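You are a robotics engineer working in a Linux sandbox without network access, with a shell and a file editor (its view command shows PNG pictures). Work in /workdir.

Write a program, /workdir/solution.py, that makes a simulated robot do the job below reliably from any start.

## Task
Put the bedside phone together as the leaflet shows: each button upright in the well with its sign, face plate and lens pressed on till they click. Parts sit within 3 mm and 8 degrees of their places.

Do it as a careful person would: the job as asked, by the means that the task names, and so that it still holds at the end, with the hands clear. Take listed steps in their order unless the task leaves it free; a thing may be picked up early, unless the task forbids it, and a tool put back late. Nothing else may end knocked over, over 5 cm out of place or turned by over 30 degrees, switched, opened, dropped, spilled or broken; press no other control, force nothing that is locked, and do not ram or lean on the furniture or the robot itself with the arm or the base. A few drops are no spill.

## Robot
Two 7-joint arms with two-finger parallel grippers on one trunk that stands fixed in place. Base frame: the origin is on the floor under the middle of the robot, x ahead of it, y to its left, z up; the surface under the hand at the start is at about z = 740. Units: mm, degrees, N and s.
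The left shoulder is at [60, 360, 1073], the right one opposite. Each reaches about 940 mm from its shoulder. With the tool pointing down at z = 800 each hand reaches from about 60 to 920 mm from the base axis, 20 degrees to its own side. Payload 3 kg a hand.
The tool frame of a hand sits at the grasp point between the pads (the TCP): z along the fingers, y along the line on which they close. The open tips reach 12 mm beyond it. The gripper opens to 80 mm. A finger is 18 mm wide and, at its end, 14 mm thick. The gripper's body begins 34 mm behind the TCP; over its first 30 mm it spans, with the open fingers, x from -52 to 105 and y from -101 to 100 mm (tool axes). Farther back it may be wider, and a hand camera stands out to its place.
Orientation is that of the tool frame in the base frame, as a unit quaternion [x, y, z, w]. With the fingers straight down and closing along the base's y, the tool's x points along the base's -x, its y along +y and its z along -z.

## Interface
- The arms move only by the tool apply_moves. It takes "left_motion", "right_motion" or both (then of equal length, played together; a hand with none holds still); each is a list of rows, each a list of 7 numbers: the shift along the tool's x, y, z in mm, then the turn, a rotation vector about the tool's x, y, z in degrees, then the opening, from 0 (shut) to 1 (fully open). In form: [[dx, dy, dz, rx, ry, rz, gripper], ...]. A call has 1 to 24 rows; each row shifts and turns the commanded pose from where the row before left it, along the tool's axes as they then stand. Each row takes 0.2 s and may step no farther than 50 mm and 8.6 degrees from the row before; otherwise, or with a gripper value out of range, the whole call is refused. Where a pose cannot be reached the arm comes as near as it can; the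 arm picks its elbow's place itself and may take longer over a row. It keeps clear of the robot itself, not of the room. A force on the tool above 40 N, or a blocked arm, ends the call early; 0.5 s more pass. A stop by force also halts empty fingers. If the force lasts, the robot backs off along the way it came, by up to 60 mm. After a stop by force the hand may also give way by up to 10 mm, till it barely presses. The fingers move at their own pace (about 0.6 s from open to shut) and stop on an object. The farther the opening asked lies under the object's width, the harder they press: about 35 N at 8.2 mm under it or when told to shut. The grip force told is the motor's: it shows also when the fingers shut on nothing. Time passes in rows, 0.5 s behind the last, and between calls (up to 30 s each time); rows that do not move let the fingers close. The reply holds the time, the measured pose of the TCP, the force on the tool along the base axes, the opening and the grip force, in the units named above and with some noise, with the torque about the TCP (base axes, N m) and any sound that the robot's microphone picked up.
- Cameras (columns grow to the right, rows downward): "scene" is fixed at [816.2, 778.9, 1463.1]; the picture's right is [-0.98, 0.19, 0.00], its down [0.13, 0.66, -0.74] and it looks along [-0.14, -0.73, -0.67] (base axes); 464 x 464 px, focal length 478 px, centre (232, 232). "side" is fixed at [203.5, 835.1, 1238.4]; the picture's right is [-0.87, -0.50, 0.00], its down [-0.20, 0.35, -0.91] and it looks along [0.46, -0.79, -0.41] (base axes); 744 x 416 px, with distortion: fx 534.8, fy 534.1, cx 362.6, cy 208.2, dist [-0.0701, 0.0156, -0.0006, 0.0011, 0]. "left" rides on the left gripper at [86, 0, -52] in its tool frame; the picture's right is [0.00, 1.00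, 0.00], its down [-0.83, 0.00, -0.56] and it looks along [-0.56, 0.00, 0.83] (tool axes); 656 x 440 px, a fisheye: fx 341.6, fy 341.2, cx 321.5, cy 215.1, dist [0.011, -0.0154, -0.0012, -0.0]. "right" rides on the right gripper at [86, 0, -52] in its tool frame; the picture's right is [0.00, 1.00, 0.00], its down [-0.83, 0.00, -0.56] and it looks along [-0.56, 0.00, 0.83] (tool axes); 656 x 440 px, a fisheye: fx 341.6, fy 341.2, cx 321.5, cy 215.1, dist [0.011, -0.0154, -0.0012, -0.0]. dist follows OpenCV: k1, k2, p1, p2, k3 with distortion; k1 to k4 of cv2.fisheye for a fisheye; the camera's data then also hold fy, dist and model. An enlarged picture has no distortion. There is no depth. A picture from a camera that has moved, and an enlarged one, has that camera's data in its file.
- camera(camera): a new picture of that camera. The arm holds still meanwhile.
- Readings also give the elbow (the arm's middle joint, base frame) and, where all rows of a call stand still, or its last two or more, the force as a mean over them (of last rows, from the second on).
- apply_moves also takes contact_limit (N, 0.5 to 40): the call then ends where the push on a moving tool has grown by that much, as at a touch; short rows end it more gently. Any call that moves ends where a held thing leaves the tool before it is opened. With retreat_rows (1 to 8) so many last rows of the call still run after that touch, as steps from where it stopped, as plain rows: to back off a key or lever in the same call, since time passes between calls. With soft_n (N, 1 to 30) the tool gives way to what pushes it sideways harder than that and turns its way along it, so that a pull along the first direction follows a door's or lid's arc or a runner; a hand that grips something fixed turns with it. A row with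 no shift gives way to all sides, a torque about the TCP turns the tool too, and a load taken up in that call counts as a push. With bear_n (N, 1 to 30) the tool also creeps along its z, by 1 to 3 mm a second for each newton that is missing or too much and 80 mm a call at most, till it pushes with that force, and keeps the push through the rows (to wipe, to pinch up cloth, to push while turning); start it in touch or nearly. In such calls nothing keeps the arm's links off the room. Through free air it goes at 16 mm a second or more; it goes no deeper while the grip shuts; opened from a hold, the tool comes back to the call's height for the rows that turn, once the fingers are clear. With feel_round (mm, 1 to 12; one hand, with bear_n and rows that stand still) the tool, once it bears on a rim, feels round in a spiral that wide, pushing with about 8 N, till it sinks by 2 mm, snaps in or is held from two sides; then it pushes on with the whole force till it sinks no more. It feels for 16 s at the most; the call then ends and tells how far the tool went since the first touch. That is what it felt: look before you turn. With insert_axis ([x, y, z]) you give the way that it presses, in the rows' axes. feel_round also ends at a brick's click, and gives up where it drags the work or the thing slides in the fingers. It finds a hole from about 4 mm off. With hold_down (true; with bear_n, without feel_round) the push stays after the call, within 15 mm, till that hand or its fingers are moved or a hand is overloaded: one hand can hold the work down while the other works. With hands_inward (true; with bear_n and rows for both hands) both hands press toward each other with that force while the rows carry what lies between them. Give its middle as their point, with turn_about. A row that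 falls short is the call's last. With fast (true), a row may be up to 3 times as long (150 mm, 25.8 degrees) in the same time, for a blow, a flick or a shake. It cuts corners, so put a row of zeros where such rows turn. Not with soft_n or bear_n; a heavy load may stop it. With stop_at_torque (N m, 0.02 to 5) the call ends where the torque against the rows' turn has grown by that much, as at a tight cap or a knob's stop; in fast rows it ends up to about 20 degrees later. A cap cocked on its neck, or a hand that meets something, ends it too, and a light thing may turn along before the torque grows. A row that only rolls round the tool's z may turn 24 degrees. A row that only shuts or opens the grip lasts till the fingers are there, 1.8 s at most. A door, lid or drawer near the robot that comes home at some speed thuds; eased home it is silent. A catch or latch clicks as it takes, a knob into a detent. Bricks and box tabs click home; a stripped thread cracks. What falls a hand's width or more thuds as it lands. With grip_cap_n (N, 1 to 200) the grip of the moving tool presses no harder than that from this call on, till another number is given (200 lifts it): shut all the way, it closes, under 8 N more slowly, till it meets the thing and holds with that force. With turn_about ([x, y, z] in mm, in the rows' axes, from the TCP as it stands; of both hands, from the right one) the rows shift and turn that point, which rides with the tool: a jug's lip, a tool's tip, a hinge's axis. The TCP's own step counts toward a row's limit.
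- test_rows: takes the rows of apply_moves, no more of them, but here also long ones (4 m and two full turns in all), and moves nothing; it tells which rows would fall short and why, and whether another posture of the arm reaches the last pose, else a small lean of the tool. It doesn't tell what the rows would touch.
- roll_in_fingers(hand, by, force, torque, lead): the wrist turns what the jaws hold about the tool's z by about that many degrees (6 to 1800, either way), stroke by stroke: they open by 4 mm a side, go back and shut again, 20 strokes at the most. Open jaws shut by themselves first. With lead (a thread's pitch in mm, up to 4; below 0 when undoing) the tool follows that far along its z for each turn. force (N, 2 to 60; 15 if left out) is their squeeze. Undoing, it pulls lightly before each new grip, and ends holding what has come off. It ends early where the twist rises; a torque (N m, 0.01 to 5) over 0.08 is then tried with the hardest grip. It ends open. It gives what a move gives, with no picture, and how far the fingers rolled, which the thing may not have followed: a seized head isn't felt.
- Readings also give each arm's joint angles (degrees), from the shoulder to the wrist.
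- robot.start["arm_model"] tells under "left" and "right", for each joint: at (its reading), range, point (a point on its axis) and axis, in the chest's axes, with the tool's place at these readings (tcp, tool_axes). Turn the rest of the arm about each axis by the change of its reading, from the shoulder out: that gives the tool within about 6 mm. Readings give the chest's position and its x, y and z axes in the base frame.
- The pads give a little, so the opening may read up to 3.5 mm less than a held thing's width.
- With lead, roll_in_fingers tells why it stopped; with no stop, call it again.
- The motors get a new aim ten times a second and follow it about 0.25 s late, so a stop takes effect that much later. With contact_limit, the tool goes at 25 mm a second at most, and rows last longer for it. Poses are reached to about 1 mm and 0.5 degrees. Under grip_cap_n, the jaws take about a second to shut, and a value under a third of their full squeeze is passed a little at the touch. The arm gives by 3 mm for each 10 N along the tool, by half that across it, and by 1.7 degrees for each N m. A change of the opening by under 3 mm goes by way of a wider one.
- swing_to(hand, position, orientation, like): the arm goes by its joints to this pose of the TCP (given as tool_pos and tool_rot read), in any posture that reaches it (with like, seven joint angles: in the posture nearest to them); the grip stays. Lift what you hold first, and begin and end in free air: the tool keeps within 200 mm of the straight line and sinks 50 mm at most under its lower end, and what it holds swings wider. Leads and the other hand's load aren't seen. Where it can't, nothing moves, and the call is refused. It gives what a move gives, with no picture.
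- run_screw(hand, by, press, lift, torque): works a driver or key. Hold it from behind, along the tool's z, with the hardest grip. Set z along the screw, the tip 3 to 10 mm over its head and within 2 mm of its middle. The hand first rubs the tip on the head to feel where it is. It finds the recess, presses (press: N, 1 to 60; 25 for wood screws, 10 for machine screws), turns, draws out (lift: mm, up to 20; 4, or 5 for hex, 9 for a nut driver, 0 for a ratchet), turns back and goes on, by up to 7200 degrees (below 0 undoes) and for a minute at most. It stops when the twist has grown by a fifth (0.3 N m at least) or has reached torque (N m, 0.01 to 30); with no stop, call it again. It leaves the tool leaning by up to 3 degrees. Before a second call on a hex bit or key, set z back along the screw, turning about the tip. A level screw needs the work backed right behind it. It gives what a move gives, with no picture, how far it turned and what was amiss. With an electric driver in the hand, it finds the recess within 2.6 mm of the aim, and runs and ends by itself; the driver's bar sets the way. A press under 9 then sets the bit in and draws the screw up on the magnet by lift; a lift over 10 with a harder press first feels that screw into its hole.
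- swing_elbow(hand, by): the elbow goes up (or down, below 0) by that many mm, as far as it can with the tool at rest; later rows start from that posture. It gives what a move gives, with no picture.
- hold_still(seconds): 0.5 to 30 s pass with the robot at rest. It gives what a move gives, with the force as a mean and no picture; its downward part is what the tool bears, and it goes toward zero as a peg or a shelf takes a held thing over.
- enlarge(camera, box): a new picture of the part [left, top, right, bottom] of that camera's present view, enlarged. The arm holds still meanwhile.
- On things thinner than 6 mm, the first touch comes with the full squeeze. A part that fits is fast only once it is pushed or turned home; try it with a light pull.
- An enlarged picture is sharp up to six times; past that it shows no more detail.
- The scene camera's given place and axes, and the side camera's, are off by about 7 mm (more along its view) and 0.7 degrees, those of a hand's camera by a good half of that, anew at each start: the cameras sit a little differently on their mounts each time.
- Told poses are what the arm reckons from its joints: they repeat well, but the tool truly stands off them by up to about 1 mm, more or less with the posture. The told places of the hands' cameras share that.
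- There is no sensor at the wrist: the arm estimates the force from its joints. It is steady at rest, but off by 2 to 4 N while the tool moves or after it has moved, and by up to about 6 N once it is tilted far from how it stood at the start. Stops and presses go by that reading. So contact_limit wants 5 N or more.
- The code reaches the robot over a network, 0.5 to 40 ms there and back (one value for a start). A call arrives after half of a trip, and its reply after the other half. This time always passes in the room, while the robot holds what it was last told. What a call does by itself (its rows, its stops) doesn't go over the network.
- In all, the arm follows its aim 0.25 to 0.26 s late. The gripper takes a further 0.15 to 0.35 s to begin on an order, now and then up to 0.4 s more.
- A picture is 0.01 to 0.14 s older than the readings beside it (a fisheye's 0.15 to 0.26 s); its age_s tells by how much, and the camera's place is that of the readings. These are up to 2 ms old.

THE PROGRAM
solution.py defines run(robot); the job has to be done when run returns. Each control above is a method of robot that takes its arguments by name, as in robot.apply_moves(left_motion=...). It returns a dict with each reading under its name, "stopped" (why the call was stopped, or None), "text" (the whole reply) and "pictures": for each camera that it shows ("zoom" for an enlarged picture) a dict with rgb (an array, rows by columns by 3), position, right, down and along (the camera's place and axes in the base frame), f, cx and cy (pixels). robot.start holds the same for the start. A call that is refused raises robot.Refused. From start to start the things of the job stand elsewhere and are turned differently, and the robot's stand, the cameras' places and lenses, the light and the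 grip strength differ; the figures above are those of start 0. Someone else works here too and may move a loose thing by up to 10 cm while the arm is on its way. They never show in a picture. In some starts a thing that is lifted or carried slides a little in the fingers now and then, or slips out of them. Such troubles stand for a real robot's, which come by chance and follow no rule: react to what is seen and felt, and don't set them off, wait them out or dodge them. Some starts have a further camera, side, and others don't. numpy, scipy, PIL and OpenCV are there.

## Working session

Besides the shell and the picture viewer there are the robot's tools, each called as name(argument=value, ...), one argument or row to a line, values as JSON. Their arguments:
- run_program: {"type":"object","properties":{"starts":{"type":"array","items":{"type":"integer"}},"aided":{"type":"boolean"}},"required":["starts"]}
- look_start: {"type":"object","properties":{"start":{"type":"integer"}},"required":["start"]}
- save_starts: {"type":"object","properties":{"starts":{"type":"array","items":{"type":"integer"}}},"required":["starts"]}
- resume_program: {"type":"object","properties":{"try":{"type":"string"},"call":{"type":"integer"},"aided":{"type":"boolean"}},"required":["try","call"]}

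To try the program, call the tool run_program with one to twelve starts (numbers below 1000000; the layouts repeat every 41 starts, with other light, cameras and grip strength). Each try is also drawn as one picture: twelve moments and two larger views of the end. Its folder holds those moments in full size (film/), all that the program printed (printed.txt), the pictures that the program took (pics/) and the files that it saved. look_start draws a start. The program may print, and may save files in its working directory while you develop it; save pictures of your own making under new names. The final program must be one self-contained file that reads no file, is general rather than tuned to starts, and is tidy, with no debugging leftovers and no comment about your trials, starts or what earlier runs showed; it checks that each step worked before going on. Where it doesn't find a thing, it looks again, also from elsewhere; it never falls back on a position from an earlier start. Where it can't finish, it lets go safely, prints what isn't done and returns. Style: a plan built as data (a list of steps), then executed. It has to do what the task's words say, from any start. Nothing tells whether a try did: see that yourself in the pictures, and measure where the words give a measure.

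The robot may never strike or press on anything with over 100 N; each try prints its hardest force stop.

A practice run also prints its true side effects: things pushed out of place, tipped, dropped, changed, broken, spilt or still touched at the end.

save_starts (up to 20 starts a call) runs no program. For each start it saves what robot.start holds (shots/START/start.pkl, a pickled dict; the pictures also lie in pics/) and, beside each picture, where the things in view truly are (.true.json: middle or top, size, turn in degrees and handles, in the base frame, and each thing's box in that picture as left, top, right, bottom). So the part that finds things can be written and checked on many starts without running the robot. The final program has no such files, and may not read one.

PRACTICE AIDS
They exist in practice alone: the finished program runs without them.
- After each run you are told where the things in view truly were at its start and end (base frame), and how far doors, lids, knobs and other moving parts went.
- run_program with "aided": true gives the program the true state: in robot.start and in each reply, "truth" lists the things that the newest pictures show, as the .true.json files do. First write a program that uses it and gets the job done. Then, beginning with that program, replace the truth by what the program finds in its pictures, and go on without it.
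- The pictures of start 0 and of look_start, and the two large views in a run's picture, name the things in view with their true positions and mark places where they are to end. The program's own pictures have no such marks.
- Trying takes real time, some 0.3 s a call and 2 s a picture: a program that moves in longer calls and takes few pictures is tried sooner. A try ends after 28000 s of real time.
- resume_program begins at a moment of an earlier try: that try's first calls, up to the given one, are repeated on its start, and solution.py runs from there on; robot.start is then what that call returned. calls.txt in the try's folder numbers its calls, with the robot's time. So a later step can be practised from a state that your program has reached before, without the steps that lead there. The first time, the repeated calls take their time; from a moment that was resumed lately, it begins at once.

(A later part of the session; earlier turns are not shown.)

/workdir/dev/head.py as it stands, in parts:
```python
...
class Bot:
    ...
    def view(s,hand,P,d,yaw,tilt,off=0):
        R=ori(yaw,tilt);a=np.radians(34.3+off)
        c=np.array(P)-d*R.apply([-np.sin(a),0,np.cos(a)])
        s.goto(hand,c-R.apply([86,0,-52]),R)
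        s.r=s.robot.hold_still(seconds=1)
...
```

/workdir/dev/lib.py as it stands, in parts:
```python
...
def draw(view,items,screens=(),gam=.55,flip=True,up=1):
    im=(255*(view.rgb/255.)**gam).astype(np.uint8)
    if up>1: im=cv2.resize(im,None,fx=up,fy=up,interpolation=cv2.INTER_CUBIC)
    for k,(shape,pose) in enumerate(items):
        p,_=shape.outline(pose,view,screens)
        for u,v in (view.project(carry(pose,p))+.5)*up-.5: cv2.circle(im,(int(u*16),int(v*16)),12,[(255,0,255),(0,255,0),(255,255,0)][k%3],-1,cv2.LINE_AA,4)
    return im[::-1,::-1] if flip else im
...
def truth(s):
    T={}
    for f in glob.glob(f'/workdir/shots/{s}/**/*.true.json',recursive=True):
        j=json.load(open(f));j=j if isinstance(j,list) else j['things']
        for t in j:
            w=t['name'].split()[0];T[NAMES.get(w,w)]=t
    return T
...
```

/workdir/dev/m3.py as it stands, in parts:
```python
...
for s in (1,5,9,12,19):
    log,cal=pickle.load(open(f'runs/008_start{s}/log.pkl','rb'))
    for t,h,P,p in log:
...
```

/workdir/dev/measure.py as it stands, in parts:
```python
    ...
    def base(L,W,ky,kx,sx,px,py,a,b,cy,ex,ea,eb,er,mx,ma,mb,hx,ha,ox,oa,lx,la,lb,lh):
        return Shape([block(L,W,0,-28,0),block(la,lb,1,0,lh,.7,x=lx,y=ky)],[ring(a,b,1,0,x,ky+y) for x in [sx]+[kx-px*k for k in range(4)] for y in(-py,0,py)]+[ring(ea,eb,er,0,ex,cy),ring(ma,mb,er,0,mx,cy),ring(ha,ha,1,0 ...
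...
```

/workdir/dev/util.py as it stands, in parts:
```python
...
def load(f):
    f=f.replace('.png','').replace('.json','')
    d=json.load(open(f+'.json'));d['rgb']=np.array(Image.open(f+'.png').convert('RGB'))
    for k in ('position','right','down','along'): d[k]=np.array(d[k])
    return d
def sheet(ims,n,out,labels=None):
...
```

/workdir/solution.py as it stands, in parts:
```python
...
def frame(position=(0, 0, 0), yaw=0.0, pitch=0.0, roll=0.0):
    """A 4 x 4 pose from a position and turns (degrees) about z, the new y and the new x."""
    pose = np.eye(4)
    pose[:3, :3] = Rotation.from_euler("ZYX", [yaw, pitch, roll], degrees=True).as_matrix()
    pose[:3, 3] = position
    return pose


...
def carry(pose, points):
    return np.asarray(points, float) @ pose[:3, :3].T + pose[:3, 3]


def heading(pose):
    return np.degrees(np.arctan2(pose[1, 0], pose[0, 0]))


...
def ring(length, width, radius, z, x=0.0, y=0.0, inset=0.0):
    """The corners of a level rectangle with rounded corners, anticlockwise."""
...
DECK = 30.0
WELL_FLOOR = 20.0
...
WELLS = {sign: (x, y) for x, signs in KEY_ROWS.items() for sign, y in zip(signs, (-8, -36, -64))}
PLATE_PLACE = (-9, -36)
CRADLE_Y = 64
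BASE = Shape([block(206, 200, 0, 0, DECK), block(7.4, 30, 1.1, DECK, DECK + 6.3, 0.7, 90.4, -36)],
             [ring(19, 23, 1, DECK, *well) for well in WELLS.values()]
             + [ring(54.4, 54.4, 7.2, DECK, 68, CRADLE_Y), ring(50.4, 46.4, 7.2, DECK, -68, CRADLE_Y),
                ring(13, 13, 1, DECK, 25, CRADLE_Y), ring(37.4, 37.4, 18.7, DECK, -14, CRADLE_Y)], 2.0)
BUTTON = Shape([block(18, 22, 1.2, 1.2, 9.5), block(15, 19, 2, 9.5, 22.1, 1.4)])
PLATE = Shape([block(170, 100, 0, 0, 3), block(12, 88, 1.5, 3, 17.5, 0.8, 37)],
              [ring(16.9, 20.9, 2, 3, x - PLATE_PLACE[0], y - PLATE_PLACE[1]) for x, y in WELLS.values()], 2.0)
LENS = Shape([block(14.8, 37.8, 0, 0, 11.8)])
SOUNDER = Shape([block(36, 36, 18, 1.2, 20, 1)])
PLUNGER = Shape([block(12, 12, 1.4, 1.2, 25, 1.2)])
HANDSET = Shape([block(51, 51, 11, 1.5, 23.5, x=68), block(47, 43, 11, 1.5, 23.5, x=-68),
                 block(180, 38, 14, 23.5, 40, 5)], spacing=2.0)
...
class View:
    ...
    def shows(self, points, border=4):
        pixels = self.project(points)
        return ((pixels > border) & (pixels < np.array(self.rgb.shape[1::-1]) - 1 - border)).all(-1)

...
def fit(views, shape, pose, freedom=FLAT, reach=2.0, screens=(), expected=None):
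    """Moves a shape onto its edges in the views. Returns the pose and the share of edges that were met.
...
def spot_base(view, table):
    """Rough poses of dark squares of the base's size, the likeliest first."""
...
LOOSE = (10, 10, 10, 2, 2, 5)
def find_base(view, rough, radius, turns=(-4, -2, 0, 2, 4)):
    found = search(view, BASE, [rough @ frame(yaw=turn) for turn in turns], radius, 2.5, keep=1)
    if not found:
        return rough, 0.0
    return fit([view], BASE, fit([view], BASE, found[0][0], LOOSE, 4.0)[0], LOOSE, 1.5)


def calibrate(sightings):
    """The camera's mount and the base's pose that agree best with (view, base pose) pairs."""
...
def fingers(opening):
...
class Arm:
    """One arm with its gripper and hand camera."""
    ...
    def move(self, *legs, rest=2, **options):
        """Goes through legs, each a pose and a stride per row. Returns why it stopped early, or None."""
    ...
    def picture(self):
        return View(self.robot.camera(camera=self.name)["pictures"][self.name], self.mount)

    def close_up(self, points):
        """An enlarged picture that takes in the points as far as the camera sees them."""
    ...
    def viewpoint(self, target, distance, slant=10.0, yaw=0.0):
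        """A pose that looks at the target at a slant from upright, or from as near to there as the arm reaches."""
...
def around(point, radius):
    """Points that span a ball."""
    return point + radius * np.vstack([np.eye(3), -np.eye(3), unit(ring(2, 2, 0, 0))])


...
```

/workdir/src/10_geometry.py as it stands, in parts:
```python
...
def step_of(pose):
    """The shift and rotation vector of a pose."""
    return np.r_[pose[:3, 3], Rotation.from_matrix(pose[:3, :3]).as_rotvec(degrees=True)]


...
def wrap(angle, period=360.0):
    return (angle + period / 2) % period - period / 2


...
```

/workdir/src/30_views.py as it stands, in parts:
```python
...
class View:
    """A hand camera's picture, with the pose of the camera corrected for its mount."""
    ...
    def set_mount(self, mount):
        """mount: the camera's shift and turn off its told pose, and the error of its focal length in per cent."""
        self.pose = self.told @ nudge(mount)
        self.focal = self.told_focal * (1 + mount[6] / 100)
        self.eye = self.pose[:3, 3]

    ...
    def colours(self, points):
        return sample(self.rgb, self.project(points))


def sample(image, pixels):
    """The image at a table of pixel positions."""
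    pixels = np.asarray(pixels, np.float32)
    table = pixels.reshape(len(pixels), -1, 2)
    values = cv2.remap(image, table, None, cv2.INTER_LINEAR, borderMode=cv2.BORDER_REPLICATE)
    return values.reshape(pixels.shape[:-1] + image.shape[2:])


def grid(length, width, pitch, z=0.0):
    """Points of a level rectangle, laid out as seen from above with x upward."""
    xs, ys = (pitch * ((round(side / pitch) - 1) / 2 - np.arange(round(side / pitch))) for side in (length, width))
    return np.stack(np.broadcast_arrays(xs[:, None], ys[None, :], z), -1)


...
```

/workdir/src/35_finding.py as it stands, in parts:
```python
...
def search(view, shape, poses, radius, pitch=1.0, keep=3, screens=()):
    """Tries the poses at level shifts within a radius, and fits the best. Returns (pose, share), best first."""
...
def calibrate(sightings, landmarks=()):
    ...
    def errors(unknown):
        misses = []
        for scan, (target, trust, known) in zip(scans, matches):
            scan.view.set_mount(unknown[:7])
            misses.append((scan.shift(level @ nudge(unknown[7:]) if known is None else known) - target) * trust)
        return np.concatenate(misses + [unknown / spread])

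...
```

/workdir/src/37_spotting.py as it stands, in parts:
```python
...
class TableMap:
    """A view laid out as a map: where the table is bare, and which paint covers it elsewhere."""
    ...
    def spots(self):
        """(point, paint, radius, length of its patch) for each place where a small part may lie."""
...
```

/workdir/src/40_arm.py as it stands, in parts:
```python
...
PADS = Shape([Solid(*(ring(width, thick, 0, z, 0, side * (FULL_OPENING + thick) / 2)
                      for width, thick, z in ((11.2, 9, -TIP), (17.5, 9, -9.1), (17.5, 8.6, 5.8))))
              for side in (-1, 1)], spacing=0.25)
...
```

View /workdir/pics/a.png

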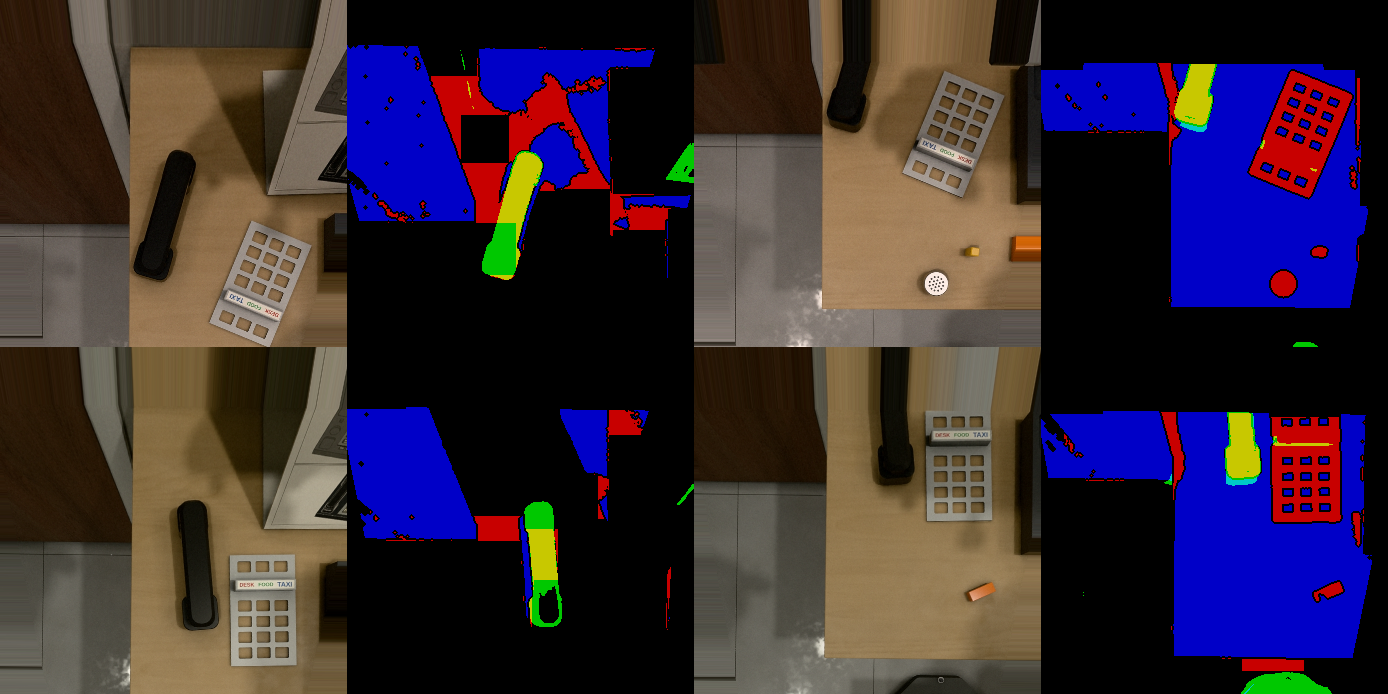

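```bash
cd /workdir && cat > src/25_parts.py <<'E'
@dataclass(frozen=True, eq=False)
class Kind:
    """How parts of one shape are handled."""

    shape: Shape
    period: float    # the turn (degrees) after which the shape looks the same
    handle: tuple    # the middle of the top of what the fingers take
    depth: float     # how far the fingertips reach down from there
    widths: dict     # its width between the fingers, by the hand's yaw to it
    entry: float     # how far above its seat it begins to go in


KEY = Kind(BUTTON, 180, (0, 0, 22.1), 6, {0: 19, 90: 15}, 10)
SHEET = Kind(PLATE, 360, (37, 0, 17.5), 12, {90: 12}, 12.1)
CAP = Kind(LENS, 180, (0, 0, 11.8), 8, {0: 37.8}, 6.3)
DISC = Kind(SOUNDER, 30, (0, 0, 20), 8, dict.fromkeys(range(0, 180, 30), 36), 10)
PEG = Kind(PLUNGER, 90, (0, 0, 25), 9, {0: 12, 90: 12}, 10)
RECEIVER = Kind(HANDSET, 360, (4, 0, 40), 17, {0: 38}, 10)


@dataclass(eq=False)
class Part:
    """One part of the kit and what is known of it."""

    name: str
    kind: Kind
    paint: str
    seat: tuple                # its place on the base
    period: float              # the turn (degrees) after which it is right again
    pose: np.ndarray = None    # where it was last seen
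    seated: bool = False

    @property
    def shape(self):
        return self.kind.shape


def kit():
    parts = [Part(sign, KEY, sign if len(sign) > 1 else "grey", (*well, WELL_FLOOR), 180 if len(sign) > 1 else 360)
             for sign, well in WELLS.items()]
    parts += [Part("face plate", SHEET, "grey", (*PLATE_PLACE, DECK), 360),
              Part("lens", CAP, "orange", (90.4, -36, DECK), 180),
              Part("sounder", DISC, "grey", (-14, CRADLE_Y, 20), 30),
              Part("plunger", PEG, "yellow", (25, CRADLE_Y, 20), 90),
              Part("handset", RECEIVER, "grey", (0, CRADLE_Y, 20), 360)]
    return {part.name: part for part in parts}


E
cat > dev/t_survey.py <<'E'
import pickle,time
def run(robot):
    arms=[Arm(robot,n) for n in('left','right')]
    log=[]
    def keep(tag,a,v): log.append((tag,a.name,a.pose,dict(rgb=v.rgb.astype(np.uint8),f=v.told_focal[0],fy=v.told_focal[1],cx=v.centre[0],cy=v.centre[1],position=v.told[:3,3],right=v.told[:3,0],down=v.told[:3,1],along=v.told[:3,2],dist=v.fisheye,model=None if v.fisheye is None else 'fisheye')));return v
    park=lambda a:a.move((frame((380,a.side*520,1080)),45),rest=0)
    park(arms[1]);a=arms[0]
    a.move((frame((520,80,1110),0,5),45))
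    c=spot_base(a.picture(),740);done=[]
    for r in c:
        rough,q=find_base(a.close_up(carry(r,ring(280,280,0,DECK))),r,35)
        if q>.55: break
    for a in arms:
        S=[]
        for d,sl,yaw in[(300,20,0),(260,25,-100),(260,0,-175),(210,45,-20)]:
            p=a.viewpoint(carry(rough,(0,0,DECK)),d,sl,yaw*a.side)
            if p is None: print('none');continue
            a.move((p,45))
            v=a.close_up(carry(rough,ring(240,240,0,DECK)))
            b,q=find_base(v,rough,25 if not S else 12)
            S.append((v,b));a.mount,a.base=calibrate(S);rough=a.base
            S=[(v,fit([v],BASE,a.base,LOOSE,1.5)[0]) for v,_ in S]
        a.move((frame(carry(a.base,(-130,0,150))),45))
        v=a.close_up(carry(a.pose,PADS.corners*1.15));f,q=fit([v],PADS,a.pose,(5,5,5,1,0,1),3.0)
        a.mount,a.base=calibrate(S,[(v,PADS,f,a.pose)])
        print('CAL',round(q,2),a.base[:3,3].round(1),round(heading(a.base),2))
        for x,y in ([(-130,0),(-130,320),(90,320)] if a.side>0 else [(-130,-320),(90,-320)]):
            t=carry(a.base,(x,y,0));p=a.viewpoint(t,420,10,0);a.move((p,45))
            v=keep('tile',a,a.close_up(t+ring(380,400,60,0)))
            M=TableMap(v,t,240,[(BASE,a.base,3),(fingers(80),a.pose,3)])
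            for x,pt,d,l in M.spots():
                if l<48 and d>4 and all(norm(x-o)>15 for o in done) and v.shows(around(x,25)).all():
                    done.append(x);keep(('spot',x,pt,d,l),a,a.close_up(around(x,40)))
        park(a)
    print(len(done))
    pickle.dump((log,{a.name:(a.mount,a.base) for a in arms}),open('log.pkl','wb'))
E
cat src/*.py dev/t_survey.py > solution.py
```

```text
(no output)
```

run_program(
  starts=[3,4,6,7,11,13],
)

```text
start 3: the program ran to its end; ended at 61 s after 57 calls; force stops 0; side effects: none; picture: runs/009_start3/film.png
truly, at the start (base frame, mm): one button middle [575.0, -206.0, 751.0], turned 124.0 degrees; two button middle [740.0, -47.0, 751.0], turned -169.0 degrees; three button middle [723.0, -127.0, 751.0], turned 104.0 degrees; four button middle [876.0, -130.0, 751.0], turned -33.0 degrees; five button middle [501.0, 156.0, 751.0], turned -163.0 degrees; six button middle [563.0, 118.0, 751.0], turned -79.0 degrees; seven button middle [638.0, -67.0, 751.0], turned 162.0 degrees; eight button middle [673.0, -266.0, 751.0], turned 80.0 degrees; nine button middle [517.0, 226.0, 751.0], turned 72.0 degrees; star button middle [755.0, -225.0, 751.0], turned 40.0 degrees; zero button middle [543.0, -309.0, 751.0], turned 13.0 degrees; hash button middle [503.0, -66.0, 751.0], turned -164.0 degrees; red service button middle [560.0, -120.0, 751.0], turned -16.0 degrees; green service button middle [579.0, 47.0, 751.0], turned -41.0 degrees; blue service button middle [678.0, -190.0, 751.0], turned 123.0 degrees; hook plunger middle [559.0, 157.0, 752.0], turned -29.0 degrees
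truly, at the end (base frame, mm): one button middle [575.0, -206.0, 751.0], turned 124.0 degrees; two button middle [740.0, -47.0, 751.0], turned -169.0 degrees; three button middle [723.0, -127.0, 751.0], turned 104.0 degrees; four button middle [876.0, -130.0, 751.0], turned -33.0 degrees; five button middle [501.0, 156.0, 751.0], turned -163.0 degrees; six button middle [563.0, 118.0, 751.0], turned -79.0 degrees; seven button middle [638.0, -67.0, 751.0], turned 162.0 degrees; eight button middle [673.0, -266.0, 751.0], turned 80.0 degrees; nine button middle [517.0, 226.0, 751.0], turned 72.0 degrees; star button middle [755.0, -225.0, 751.0], turned 40.0 degrees; zero button middle [543.0, -309.0, 751.0], turned 13.0 degrees; hash button middle [503.0, -66.0, 751.0], turned -164.0 degrees; red service button middle [560.0, -120.0, 751.0], turned -16.0 degrees; green service button middle [579.0, 47.0, 751.0], turned -41.0 degrees; blue service button middle [678.0, -190.0, 751.0], turned 123.0 degrees; hook plunger middle [559.0, 157.0, 752.0], turned -29.0 degrees
CAL 0.45 [725.1 119.1 739.3] 0.4
CAL 0.4 [724.8 120.1 741.5] -0.11
21

start 4: the program ran to its end; ended at 61 s after 59 calls; force stops 0; side effects: none; picture: runs/009_start4/film.png
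truly, at the start (base frame, mm): one button middle [600.0, -121.0, 751.0], turned 21.0 degrees; two button middle [500.0, -42.0, 751.0], turned -131.0 degrees; three button middle [696.0, -275.0, 751.0], turned -96.0 degrees; four button middle [645.0, -185.0, 751.0], turned -59.0 degrees; five button middle [741.0, -174.0, 751.0], turned 155.0 degrees; six button middle [878.0, -267.0, 751.0], turned -5.0 degrees; seven button middle [757.0, -116.0, 751.0], turned 92.0 degrees; eight button middle [789.0, -179.0, 751.0], turned 75.0 degrees; nine button middle [566.0, 91.0, 751.0], turned 101.0 degrees; star button middle [670.0, -316.0, 751.0], turned 94.0 degrees; zero button middle [632.0, -396.0, 751.0], turned -157.0 degrees; hash button middle [805.0, -394.0, 751.0], turned -72.0 degrees; red service button middle [547.0, -85.0, 751.0], turned 149.0 degrees; green service button middle [537.0, -184.0, 751.0], turned -106.0 degrees; blue service button middle [624.0, -287.0, 751.0], turned -19.0 degrees; hook plunger middle [486.0, -137.0, 752.0], turned 66.0 degrees
truly, at the end (base frame, mm): one button middle [600.0, -121.0, 751.0], turned 21.0 degrees; two button middle [500.0, -42.0, 751.0], turned -131.0 degrees; three button middle [696.0, -275.0, 751.0], turned -96.0 degrees; four button middle [645.0, -185.0, 751.0], turned -59.0 degrees; five button middle [741.0, -174.0, 751.0], turned 155.0 degrees; six button middle [878.0, -267.0, 751.0], turned -5.0 degrees; seven button middle [757.0, -116.0, 751.0], turned 92.0 degrees; eight button middle [789.0, -179.0, 751.0], turned 75.0 degrees; nine button middle [566.0, 91.0, 751.0], turned 101.0 degrees; star button middle [670.0, -316.0, 751.0], turned 94.0 degrees; zero button middle [632.0,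 -396.0, 751.0], turned -157.0 degrees; hash button middle [805.0, -394.0, 751.0], turned -72.0 degrees; red service button middle [547.0, -85.0, 751.0], turned 149.0 degrees; green service button middle [537.0, -184.0, 751.0], turned -106.0 degrees; blue service button middle [624.0, -287.0, 751.0], turned -19.0 degrees; hook plunger middle [486.0, -137.0, 752.0], turned 66.0 degrees
CAL 0.54 [724.   19.5 738.6] 0.67
CAL 0.37 [724.5  20.4 741. ] -1.52
23

start 6: the program ran to its end; ended at 59 s after 57 calls; force stops 0; side effects: none; picture: runs/009_start6/film.png
truly, at the start (base frame, mm): one button middle [575.0, -260.0, 751.0], turned 94.0 degrees; two button middle [507.0, -232.0, 751.0], turned 122.0 degrees; three button middle [413.0, 34.0, 751.0], turned 65.0 degrees; four button middle [621.0, -77.0, 751.0], turned -9.0 degrees; five button middle [443.0, 173.0, 751.0], turned 39.0 degrees; six button middle [463.0, -184.0, 751.0], turned 1.0 degrees; seven button middle [461.0, 128.0, 751.0], turned -5.0 degrees; eight button middle [384.0, -209.0, 751.0], turned 35.0 degrees; nine button middle [714.0, -103.0, 751.0], turned 101.0 degrees; star button middle [448.0, -270.0, 751.0], turned 168.0 degrees; zero button middle [469.0, 81.0, 751.0], turned -30.0 degrees; hash button middle [728.0, -40.0, 751.0], turned 68.0 degrees; red service button middle [593.0, -176.0, 751.0], turned -146.0 degrees; green service button middle [547.0, -317.0, 751.0], turned 4.0 degrees; blue service button middle [681.0, -47.0, 751.0], turned -91.0 degrees; hook plunger middle [488.0, 267.0, 752.0], turned 16.0 degrees
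truly, at the end (base frame, mm): one button middle [575.0, -260.0, 751.0], turned 94.0 degrees; two button middle [507.0, -232.0, 751.0], turned 122.0 degrees; three button middle [413.0, 34.0, 751.0], turned 65.0 degrees; four button middle [621.0, -77.0, 751.0], turned -9.0 degrees; five button middle [443.0, 173.0, 751.0], turned 39.0 degrees; six button middle [463.0, -184.0, 751.0], turned 1.0 degrees; seven button middle [461.0, 128.0, 751.0], turned -5.0 degrees; eight button middle [384.0, -209.0, 751.0], turned 35.0 degrees; nine button middle [714.0, -103.0, 751.0], turned 101.0 degrees; star button middle [448.0, -270.0, 751.0], turned 168.0 degrees; zero button middle [469.0, 81.0, 751.0], turned -30.0 degrees; hash button middle [728.0, -40.0, 751.0], turned 68.0 degrees; red service button middle [593.0, -176.0, 751.0], turned -146.0 degrees; green service button middle [547.0, -317.0, 751.0], turned 4.0 degrees; blue service button middle [681.0, -47.0, 751.0], turned -91.0 degrees; hook plunger middle [488.0, 267.0, 752.0], turned 16.0 degrees
CAL 0.58 [624.  119.9 739.3] -0.02
CAL 0.42 [625.  119.9 739.1] -0.12
21

start 7: the program ran to its end; ended at 59 s after 56 calls; force stops 0; side effects: none; picture: runs/009_start7/film.png
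truly, at the start (base frame, mm): one button middle [529.0, 12.0, 751.0], turned 9.0 degrees; two button middle [760.0, -185.0, 751.0], turned 141.0 degrees; three button middle [645.0, -8.0, 751.0], turned 7.0 degrees; four button middle [817.0, -98.0, 751.0], turned -66.0 degrees; five button middle [771.0, -124.0, 751.0], turned 175.0 degrees; six button middle [676.0, -293.0, 751.0], turned -8.0 degrees; seven button middle [636.0, -125.0, 751.0], turned 173.0 degrees; eight button middle [721.0, -133.0, 751.0], turned -34.0 degrees; nine button middle [804.0, -169.0, 751.0], turned 175.0 degrees; star button middle [631.0, -48.0, 751.0], turned -45.0 degrees; zero button middle [719.0, -282.0, 751.0], turned 105.0 degrees; hash button middle [630.0, -272.0, 751.0], turned -22.0 degrees; red service button middle [575.0, -52.0, 751.0], turned 75.0 degrees; green service button middle [582.0, 48.0, 751.0], turned -5.0 degrees; blue service button middle [685.0, -191.0, 751.0], turned 148.0 degrees; hook plunger middle [633.0, 138.0, 752.0], turned -180.0 degrees
truly, at the end (base frame, mm): one button middle [529.0, 12.0, 751.0], turned 9.0 degrees; two button middle [760.0, -185.0, 751.0], turned 141.0 degrees; three button middle [645.0, -8.0, 751.0], turned 7.0 degrees; four button middle [817.0, -98.0, 751.0], turned -66.0 degrees; five button middle [771.0, -124.0, 751.0], turned 175.0 degrees; six button middle [676.0, -293.0, 751.0], turned -8.0 degrees; seven button middle [636.0, -125.0, 751.0], turned 173.0 degrees; eight button middle [721.0, -133.0, 751.0], turned -34.0 degrees; nine button middle [804.0, -169.0, 751.0], turned 175.0 degrees; star button middle [631.0, -48.0, 751.0], turned -45.0 degrees; zero button middle [719.0, -282.0, 751.0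], turned 105.0 degrees; hash button middle [630.0, -272.0, 751.0], turned -22.0 degrees; red service button middle [575.0, -52.0, 751.0], turned 75.0 degrees; green service button middle [582.0, 48.0, 751.0], turned -5.0 degrees; blue service button middle [685.0, -191.0, 751.0], turned 148.0 degrees; hook plunger middle [633.0, 138.0, 752.0], turned -180.0 degrees
CAL 0.49 [774.9 120.  738.7] 0.47
CAL 0.56 [774.7 120.9 740.7] 0.47
20

start 11: the program ran to its end; ended at 60 s after 54 calls; force stops 0; side effects: none; picture: runs/009_start11/film.png
truly, at the start (base frame, mm): one button middle [733.0, -212.0, 751.0], turned 83.0 degrees; two button middle [489.0, 62.0, 751.0], turned 27.0 degrees; three button middle [566.0, -54.0, 751.0], turned -98.0 degrees; four button middle [453.0, 168.0, 751.0], turned 124.0 degrees; five button middle [909.0, -151.0, 751.0], turned -129.0 degrees; six button middle [565.0, -157.0, 751.0], turned 119.0 degrees; seven button middle [547.0, -102.0, 751.0], turned 175.0 degrees; eight button middle [661.0, -56.0, 751.0], turned -94.0 degrees; nine button middle [567.0, -253.0, 751.0], turned -133.0 degrees; star button middle [537.0, 104.0, 751.0], turned 165.0 degrees; zero button middle [739.0, -12.0, 751.0], turned -68.0 degrees; hash button middle [720.0, -157.0, 751.0], turned -123.0 degrees; red service button middle [795.0, -122.0, 751.0], turned -143.0 degrees; green service button middle [612.0, -159.0, 751.0], turned -144.0 degrees; blue service button middle [461.0, -184.0, 751.0], turned 174.0 degrees; hook plunger middle [452.0, 11.0, 752.0], turned 137.0 degrees
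truly, at the end (base frame, mm): one button middle [733.0, -212.0, 751.0], turned 83.0 degrees; two button middle [489.0, 62.0, 751.0], turned 27.0 degrees; three button middle [566.0, -54.0, 751.0], turned -98.0 degrees; four button middle [453.0, 168.0, 751.0], turned 124.0 degrees; five button middle [909.0, -151.0, 751.0], turned -129.0 degrees; six button middle [565.0, -157.0, 751.0], turned 119.0 degrees; seven button middle [547.0, -102.0, 751.0], turned 175.0 degrees; eight button middle [661.0, -56.0, 751.0], turned -94.0 degrees; nine button middle [567.0, -253.0, 751.0], turned -133.0 degrees; star button middle [537.0, 104.0, 751.0], turned 165.0 degrees; zero button middle [739.0, -12.0, 751.0], turned -68.0 degrees; hash button middle [720.0, -157.0, 751.0], turned -123.0 degrees; red service button middle [795.0, -122.0, 751.0], turned -143.0 degrees; green service button middle [612.0, -159.0, 751.0], turned -144.0 degrees; blue service button middle [461.0, -184.0, 751.0], turned 174.0 degrees; hook plunger middle [452.0, 11.0, 752.0], turned 137.0 degrees
CAL 0.47 [674.1 120.4 739.4] 0.15
CAL 0.56 [674.1 121.6 739.9] -0.63
18

start 13: the program ran to its end; ended at 59 s after 56 calls; force stops 0; side effects: none; picture: runs/009_start13/film.png
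truly, at the start (base frame, mm): one button middle [737.0, -171.0, 751.0], turned 64.0 degrees; two button middle [692.0, -403.0, 751.0], turned -73.0 degrees; three button middle [708.0, -274.0, 751.0], turned 56.0 degrees; four button middle [590.0, -149.0, 751.0], turned 27.0 degrees; five button middle [639.0, -397.0, 751.0], turned 119.0 degrees; six button middle [619.0, -350.0, 751.0], turned 91.0 degrees; seven button middle [643.0, -214.0, 751.0], turned 44.0 degrees; eight button middle [803.0, -179.0, 751.0], turned -174.0 degrees; nine button middle [683.0, -340.0, 751.0], turned 164.0 degrees; star button middle [653.0, -160.0, 751.0], turned -1.0 degrees; zero button middle [512.0, -415.0, 751.0], turned 173.0 degrees; hash button middle [484.0, -89.0, 751.0], turned 6.0 degrees; red service button middle [566.0, -242.0, 751.0], turned -45.0 degrees; green service button middle [756.0, -361.0, 751.0], turned 18.0 degrees; blue service button middle [573.0, -324.0, 751.0], turned 157.0 degrees; hook plunger middle [556.0, -34.0, 752.0], turned -134.0 degrees
truly, at the end (base frame, mm): one button middle [737.0, -171.0, 751.0], turned 64.0 degrees; two button middle [692.0, -403.0, 751.0], turned -73.0 degrees; three button middle [708.0, -274.0, 751.0], turned 56.0 degrees; four button middle [590.0, -149.0, 751.0], turned 27.0 degrees; five button middle [639.0, -397.0, 751.0], turned 119.0 degrees; six button middle [619.0, -350.0, 751.0], turned 91.0 degrees; seven button middle [643.0, -214.0, 751.0], turned 44.0 degrees; eight button middle [803.0, -179.0, 751.0], turned -174.0 degrees; nine button middle [683.0, -340.0, 751.0], turned 164.0 degrees; star button middle [653.0, -160.0, 751.0], turned -1.0 degrees; zero button middle [512.0,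 -415.0, 751.0], turned 173.0 degrees; hash button middle [484.0, -89.0, 751.0], turned 6.0 degrees; red service button middle [566.0, -242.0, 751.0], turned -45.0 degrees; green service button middle [756.0, -361.0, 751.0], turned 18.0 degrees; blue service button middle [573.0, -324.0, 751.0], turned 157.0 degrees; hook plunger middle [556.0, -34.0, 752.0], turned -134.0 degrees
CAL 0.43 [724.7 -28.5 739.4] 0.85
CAL 0.54 [723.2 -28.5 740.2] 0.12
20
```

```bash
cd /workdir && cat > dev/m4.py <<'E'
from lib import *
import lib
src=open('src/35_finding.py').read()
D=[]
for s in (1,5,9,12,19):
    log,cal=pickle.load(open(f'runs/008_start{s}/log.pkl','rb'))
    for t,h,P,p in log:
        if t!='fingers': continue
        m,b=cal[h]
        S=[View(x[3],m) for x in log if x[0]=='cal' and x[1]==h];S=[(v,fit([v],BASE,b,LOOSE,1.5)[0]) for v in S]
        v=View(p,m);f,q=fit([v],PADS,P,(5,5,5,1,0,1),3.0)
        tz=[x for x in log if x[0]=='touch' and x[1]==h][0][2][2,3]-42.2
        D.append((m,S,v,f,P,tz))
for w in (1,.4,.2,.1,.05):
    exec(src.replace('- target) * trust)',f'- target) * trust*{w})'),lib.__dict__)
    R=[]
    for m,S,v,f,P,tz in D:
        for x,_ in S+[(v,0)]: x.set_mount(m)
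        m2,b2=lib.calibrate(S,[(v,PADS,f,P)])
        v.set_mount(m2);f2,q2=fit([v],PADS,P,(5,5,5,1,0,1),1.5)
        R.append([wrap(b2[0,3]-25,50),wrap(b2[1,3]-20,50),b2[2,3]-tz,heading(b2),*step_of(inv(P)@f2)[:3]])
    print(w,np.sqrt(np.mean(np.square(R),0)),np.abs(R).max(0))
E
python dev/m4.py
cat > dev/d2.py <<'E'
from lib import *
import time
K=[];O=[]
for s in (3,4,6,7,11,13):
    log,cal=pickle.load(open(f'runs/009_start{s}/log.pkl','rb'));T=truth(s);out=[]
    for t,h,P,p in log:
        if t[0]!='spot': continue
        _,x,pt,d,l=t;m,b=cal[h];v=View(p,m)
        k=min(T,key=lambda k:norm(x[:2]-T[k]['centre'][:2]));k=k if norm(x[:2]-T[k]['centre'][:2])<15 else None
        kind=CAP if pt=='orange' else PEG if pt=='yellow' else DISC if d>12.5 else KEY
        t0=time.time()
        R=search(v,kind.shape,[frame((*x[:2],b[2,3]),a) for a in np.arange(0,kind.period,7.5)],12,1.0)
        pose,q=R[0]
        e=wrap(heading(pose)-T[k]['yaw']-90,kind.period) if k else 0
        out.append(f"{k or '?'+pt}:{q:.2f}"+(f'(yaw{e:.0f})' if abs(e)>3 else ''))
        if k and kind is KEY: K.append((s,k,p,m,pose@frame(yaw=180*round(wrap(heading(pose)-T[k]['yaw']-90)/180)),q))
        if not k or q<.4 or abs(e)>3: O.append(cv2.resize(draw(v,[(kind.shape,pose)],gam=.8),(240,240),interpolation=cv2.INTER_AREA))
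    print(s,round(time.time()-t0,1),*out)
pickle.dump(K,open('/tmp/keys.pkl','wb'));sheet(O,8,'pics/a.png')
E
python dev/d2.py
```

```text
1 [0.61 0.66 0.43 0.28 0.58 0.19 0.44] [1.5  1.21 0.64 0.55 1.28 0.33 1.04]
0.4 [0.6  0.64 0.42 0.25 0.58 0.2  0.44] [1.49 1.19 0.63 0.46 1.27 0.34 1.02]
0.2 [0.6  0.63 0.42 0.22 0.59 0.21 0.43] [1.47 1.18 0.63 0.37 1.27 0.34 0.98]
0.1 [0.59 0.62 0.41 0.21 0.62 0.23 0.41] [1.46 1.17 0.64 0.35 1.28 0.35 0.85]
0.05 [0.59 0.62 0.37 0.22 0.7  0.31 0.39] [1.44 1.18 0.62 0.39 1.29 0.46 0.82]
3 0.2 6:0.71 7:0.68 5:0.68 2:0.63 green:0.72 9:0.73 ?orange:0.71 hook:0.76 ?grey:0.62 ?grey:0.23 ?grey:0.26 ?grey:0.22 blue:0.69 *:0.77 3:0.71 8:0.67 #:0.73 0:0.77 1:0.74 red:0.72 4:0.70
4 0.2 ?grey:0.72 9:0.68 7:0.72 2:0.67 5:0.73 1:0.72 4:0.68 8:0.72 red:0.76 hook:0.80 ?grey:0.23 ?grey:0.20 ?orange:0.83 ?orange:0.44 ?orange:0.46 3:0.66 *:0.68 0:0.68 blue:0.64 green:0.72 ?grey:0.22 #:0.74 6:0.66
6 0.2 blue:0.67 3:0.69 7:0.76 5:0.64 0:0.79 4:0.73 ?orange:0.69 hook:0.85 ?grey:0.70 ?grey:0.19 ?grey:0.22 ?grey:0.19 1:0.71 *:0.65 green:0.69 8:0.69 2:0.62 6:0.67 red:0.58 9:0.65 #:0.65
7 0.2 ?grey:0.71 1:0.76 *:0.71 3:0.72 green:0.76 ?orange:0.58 red:0.70 hook:0.74 ?grey:0.27 ?grey:0.21 4:0.73 blue:0.70 8:0.74 2:0.72 0:0.72 6:0.77 5:0.71 9:0.66 7:0.73 #:0.77
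11 0.2 ?grey:0.71 3:0.65 0:0.66 8:0.67 2:0.67 *:0.75 4:0.69 ?orange:0.80 hook:0.77 #:0.73 1:0.76 9:0.71 blue:0.80 6:0.79 7:0.75 green:0.64 5:0.69 red:0.69
13 0.2 ?grey:0.57 7:0.60 *:0.83 4:0.73 1:0.68 #:0.64 ?grey:0.35 8:0.69 hook:0.77 2:0.69 3:0.70 6:0.76 blue:0.71 5:0.68 0:0.72 9:0.68 green:0.65 ?grey:0.15 ?grey:0.21 red:0.77
```

View /workdir/pics/a.png

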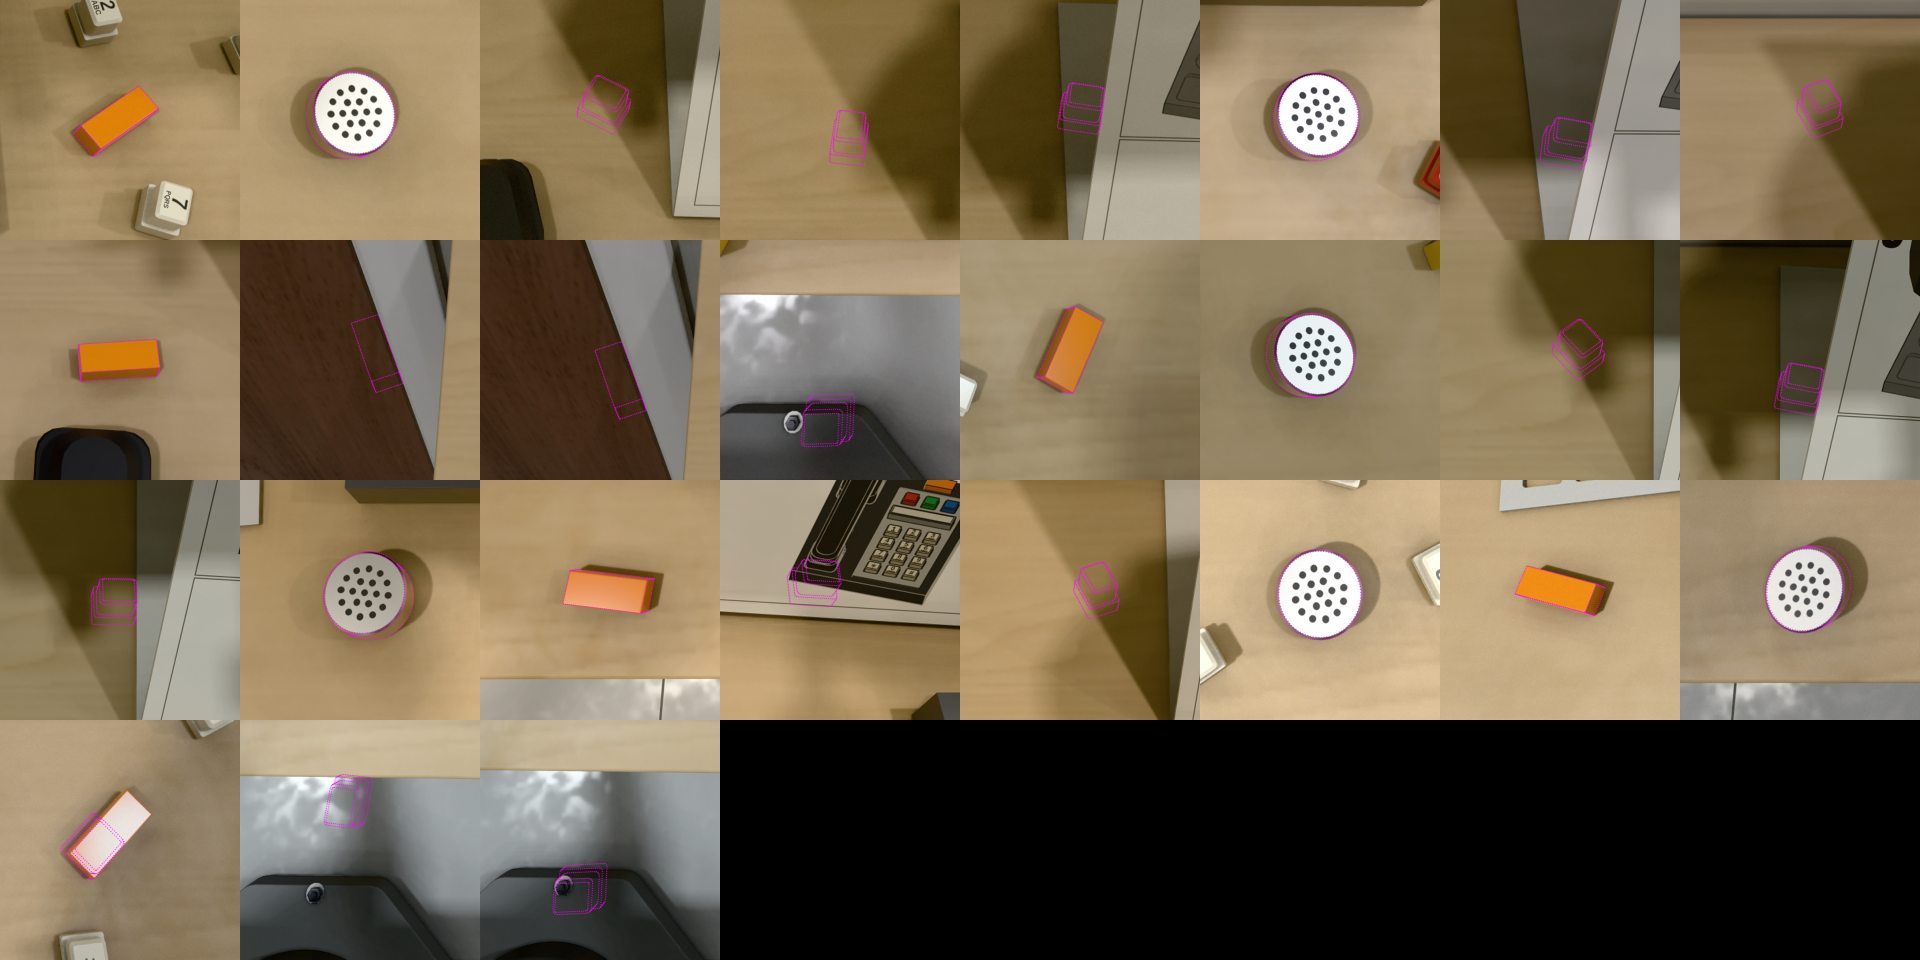

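```bash
cd /workdir && sed -i 's/- target) \* trust)/- target) * trust)/; s/return np.concatenate(misses + \[unknown \/ spread\])/return np.concatenate(misses + [10 * unknown \/ spread])/' src/35_finding.py && cat > dev/d3.py <<'E'
from lib import *
K=pickle.load(open('/tmp/keys.pkl','rb'))
F={}
for s,k,p,m,pose,q in K:
    if len(k)>1: continue
    v=View(p,m);g=v.colours(carry(pose,grid(14,18,.125,22.1)))[...,1]
    F.setdefault(k,[]).append(g)
ims=[];A={}
for i in range(6): ims+=[F[k][i] for k in '123456789*0#']
for k in '123456789*0#':
    N=[]
    for g in F[k]:
        c=g[12:-12,12:-12];hi,lo=np.percentile(c,70),np.percentile(c,1)
        if hi-lo>60: N.append(np.clip((hi-g)/(hi-lo),0,1))
    A[k]=np.mean(N,0)
    if k in '*#':
        for n in N:
            c=n[12:-12,12:-12]*(n[12:-12,12:-12]>.4);print(k,((np.array(ndimage.center_of_mass(c))-(np.array(c.shape)-1)/2)*.125),end=' ')
        print()
ims+=[255-255*A[k] for k in A];pickle.dump(A,open('dev/signs.pkl','wb'))
sheet(ims,12,'pics/a.png')
E
python dev/d3.py
```

```text
* [0.12 0.15] * [0.07 0.08] * [-0.05 -0.03] * [0.06 0.16] * [ 0.01 -0.08] * [0.09 0.13] 
# [-0.06 -0.16] # [-0.19 -0.01] # [-0.08  0.01] # [-0.06 -0.02] # [-0.21 -0.18] # [-0.01 -0.1 ] 
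```

View /workdir/pics/a.png

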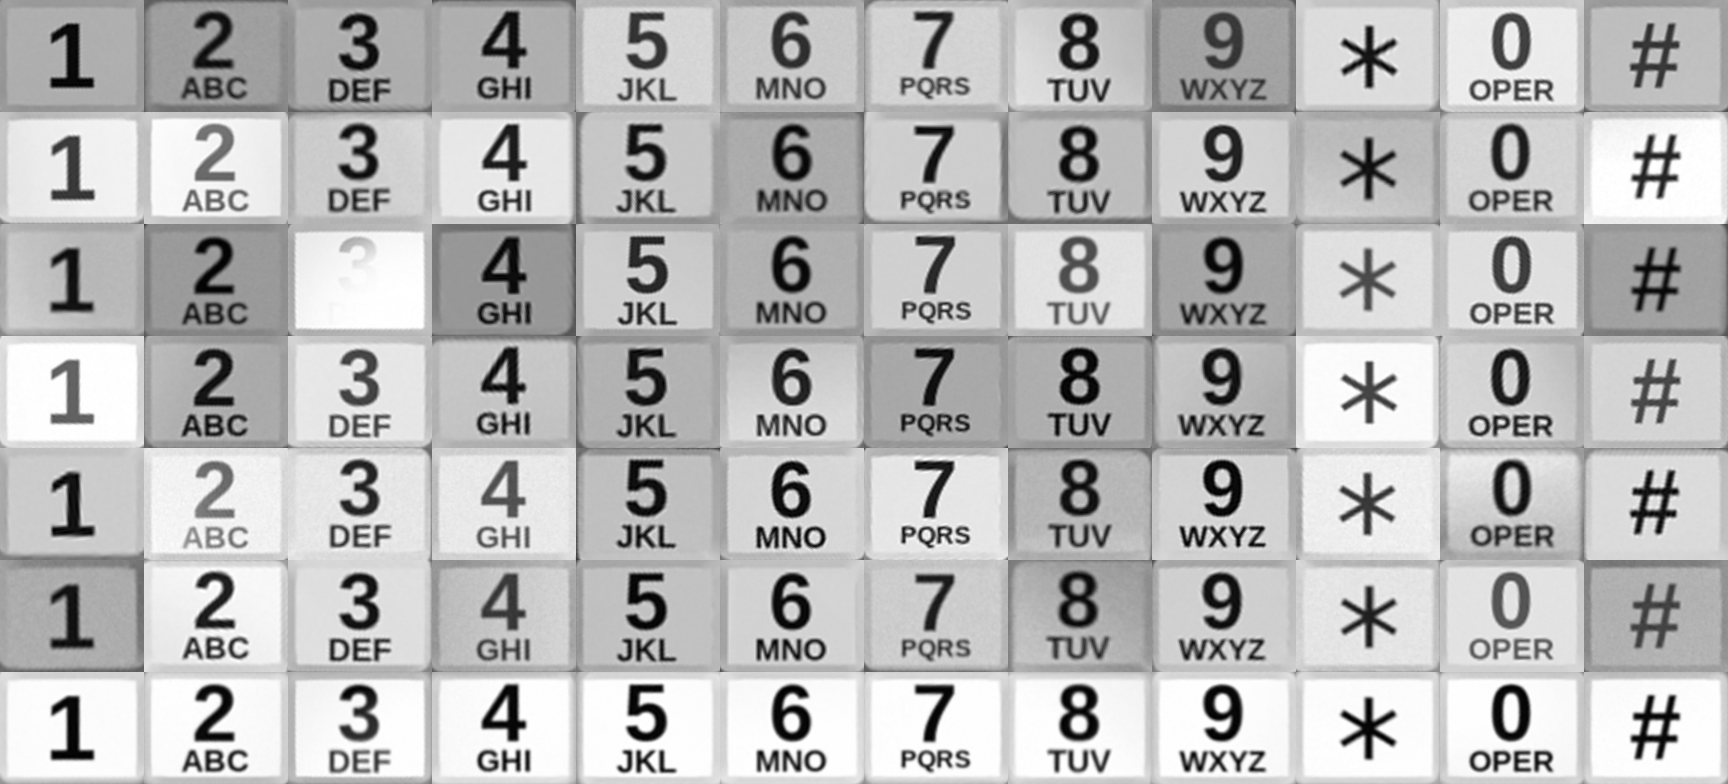

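```bash
cd /workdir && cat > dev/mksigns.py <<'E'
from lib import *
A=pickle.load(open('dev/signs.pkl','rb'))
art={}
for k,a in A.items():
    g=grid(12,10.8,.6);uv=np.stack([71.5-g[...,1]*8,55.5-g[...,0]*8],-1)
    b=sample(cv2.blur(a.astype(np.float32),(5,5)),uv)
    art[k]=[''.join('.+#'[int(x>.3)+int(x>.62)] for x in r) for r in b]
txt='\n'.join('\n'.join(' '.join(art[k][r] for k in ks) for r in range(20)) for ks in('123456','789*0#'))
open('src/38_reading.py','w').write('''SIGNS = "123456789*0#"
SIGN_PITCH = 0.6
SIGN_ART = """
'''+txt+'''
"""
SIGN_INK = np.array([[".+#".index(dot) for dot in word] for word in SIGN_ART.split()],
                    np.float32).reshape(2, 20, 6, 18).swapaxes(1, 2).reshape(12, 20, 18)


def read_sign(view, pose):
    """The sign on a key, or None if it isn't clear, and the key's pose turned so that the sign is upright."""
    face = view.colours(carry(pose, grid(13.2, 12.0, SIGN_PITCH / 3, KEY.handle[2]))).mean(-1)
    face = cv2.GaussianBlur(-face, (0, 0), 0.8)
    scores = []
    for sign, ink in zip(SIGNS, SIGN_INK):
        ink = cv2.resize(ink, None, fx=3, fy=3)
        scores.append(max((cv2.matchTemplate(face, np.rot90(ink, turn // 90), cv2.TM_CCOEFF_NORMED).max(), sign, turn)
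                          for turn in (0, 180)))
    (second, *_), (best, sign, turn) = sorted(scores)[-2:]
    read_sign.last = best, second
    clear = best > 0.7 and 1 - best < 0.75 * (1 - second)
    return (sign, pose @ frame(yaw=turn)) if clear else (None, pose)


''')
E
python dev/mksigns.py; sed -n 4,23p src/38_reading.py | cut -c1-57; cat > dev/a.py <<'E'
from lib import *
K=pickle.load(open('/tmp/keys.pkl','rb'));R=[]
for s,k,p,m,pose,q in K:
    v=View(p,m);sg,ps=read_sign(v,pose@frame(yaw=180));b,c=read_sign.last
    if len(k)>1: R.append(b);continue
    if sg!=k or b<.9 or b-c<.1 or (k not in'*#' and abs(wrap(heading(ps)-heading(pose)))>5): print(s,k,sg,round(b,2),round(c,2))
print(max(R))
E
python dev/a.py
```

```text
.................. .................. .................. 
.................. ......+####....... ......+####....... 
.................. .....+######...... .....+######...... 
.......++++....... .....##+..##+..... .....##+..##+..... 
......+###+....... .....++...##+..... ..........##+..... 
.....#####+....... .........+##+..... .........+##...... 
.....#+.##+....... .........###...... .......+###....... 
........##+....... .......+###....... ........++##...... 
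........##+....... ......+##+........ ..........+#+..... 
........##+....... .....+##+......... .....++...+##..... 
........##+....... .....###.......... .....##+..+#+..... 
........##+....... ....+########..... .....+######...... 
........##+....... ....+#######+..... .......++++....... 
........##+....... .................. .................. 
.....+++###++..... .......++....+.... .................. 
....+########+.... ...+#..#+#+.#+++.. ...+++.++...#+.... 
.....+++++++++.... ...+++.#+#.++..... ...+..++++..#..... 
.................. ..+##+.#.++++..... ...+..+++...#++... 
.................. ..+..++#+++.++#... ...+++.++++.+..... 
.................. .................. .................. 
6 3 None 0.46 0.4
0.21487242
```

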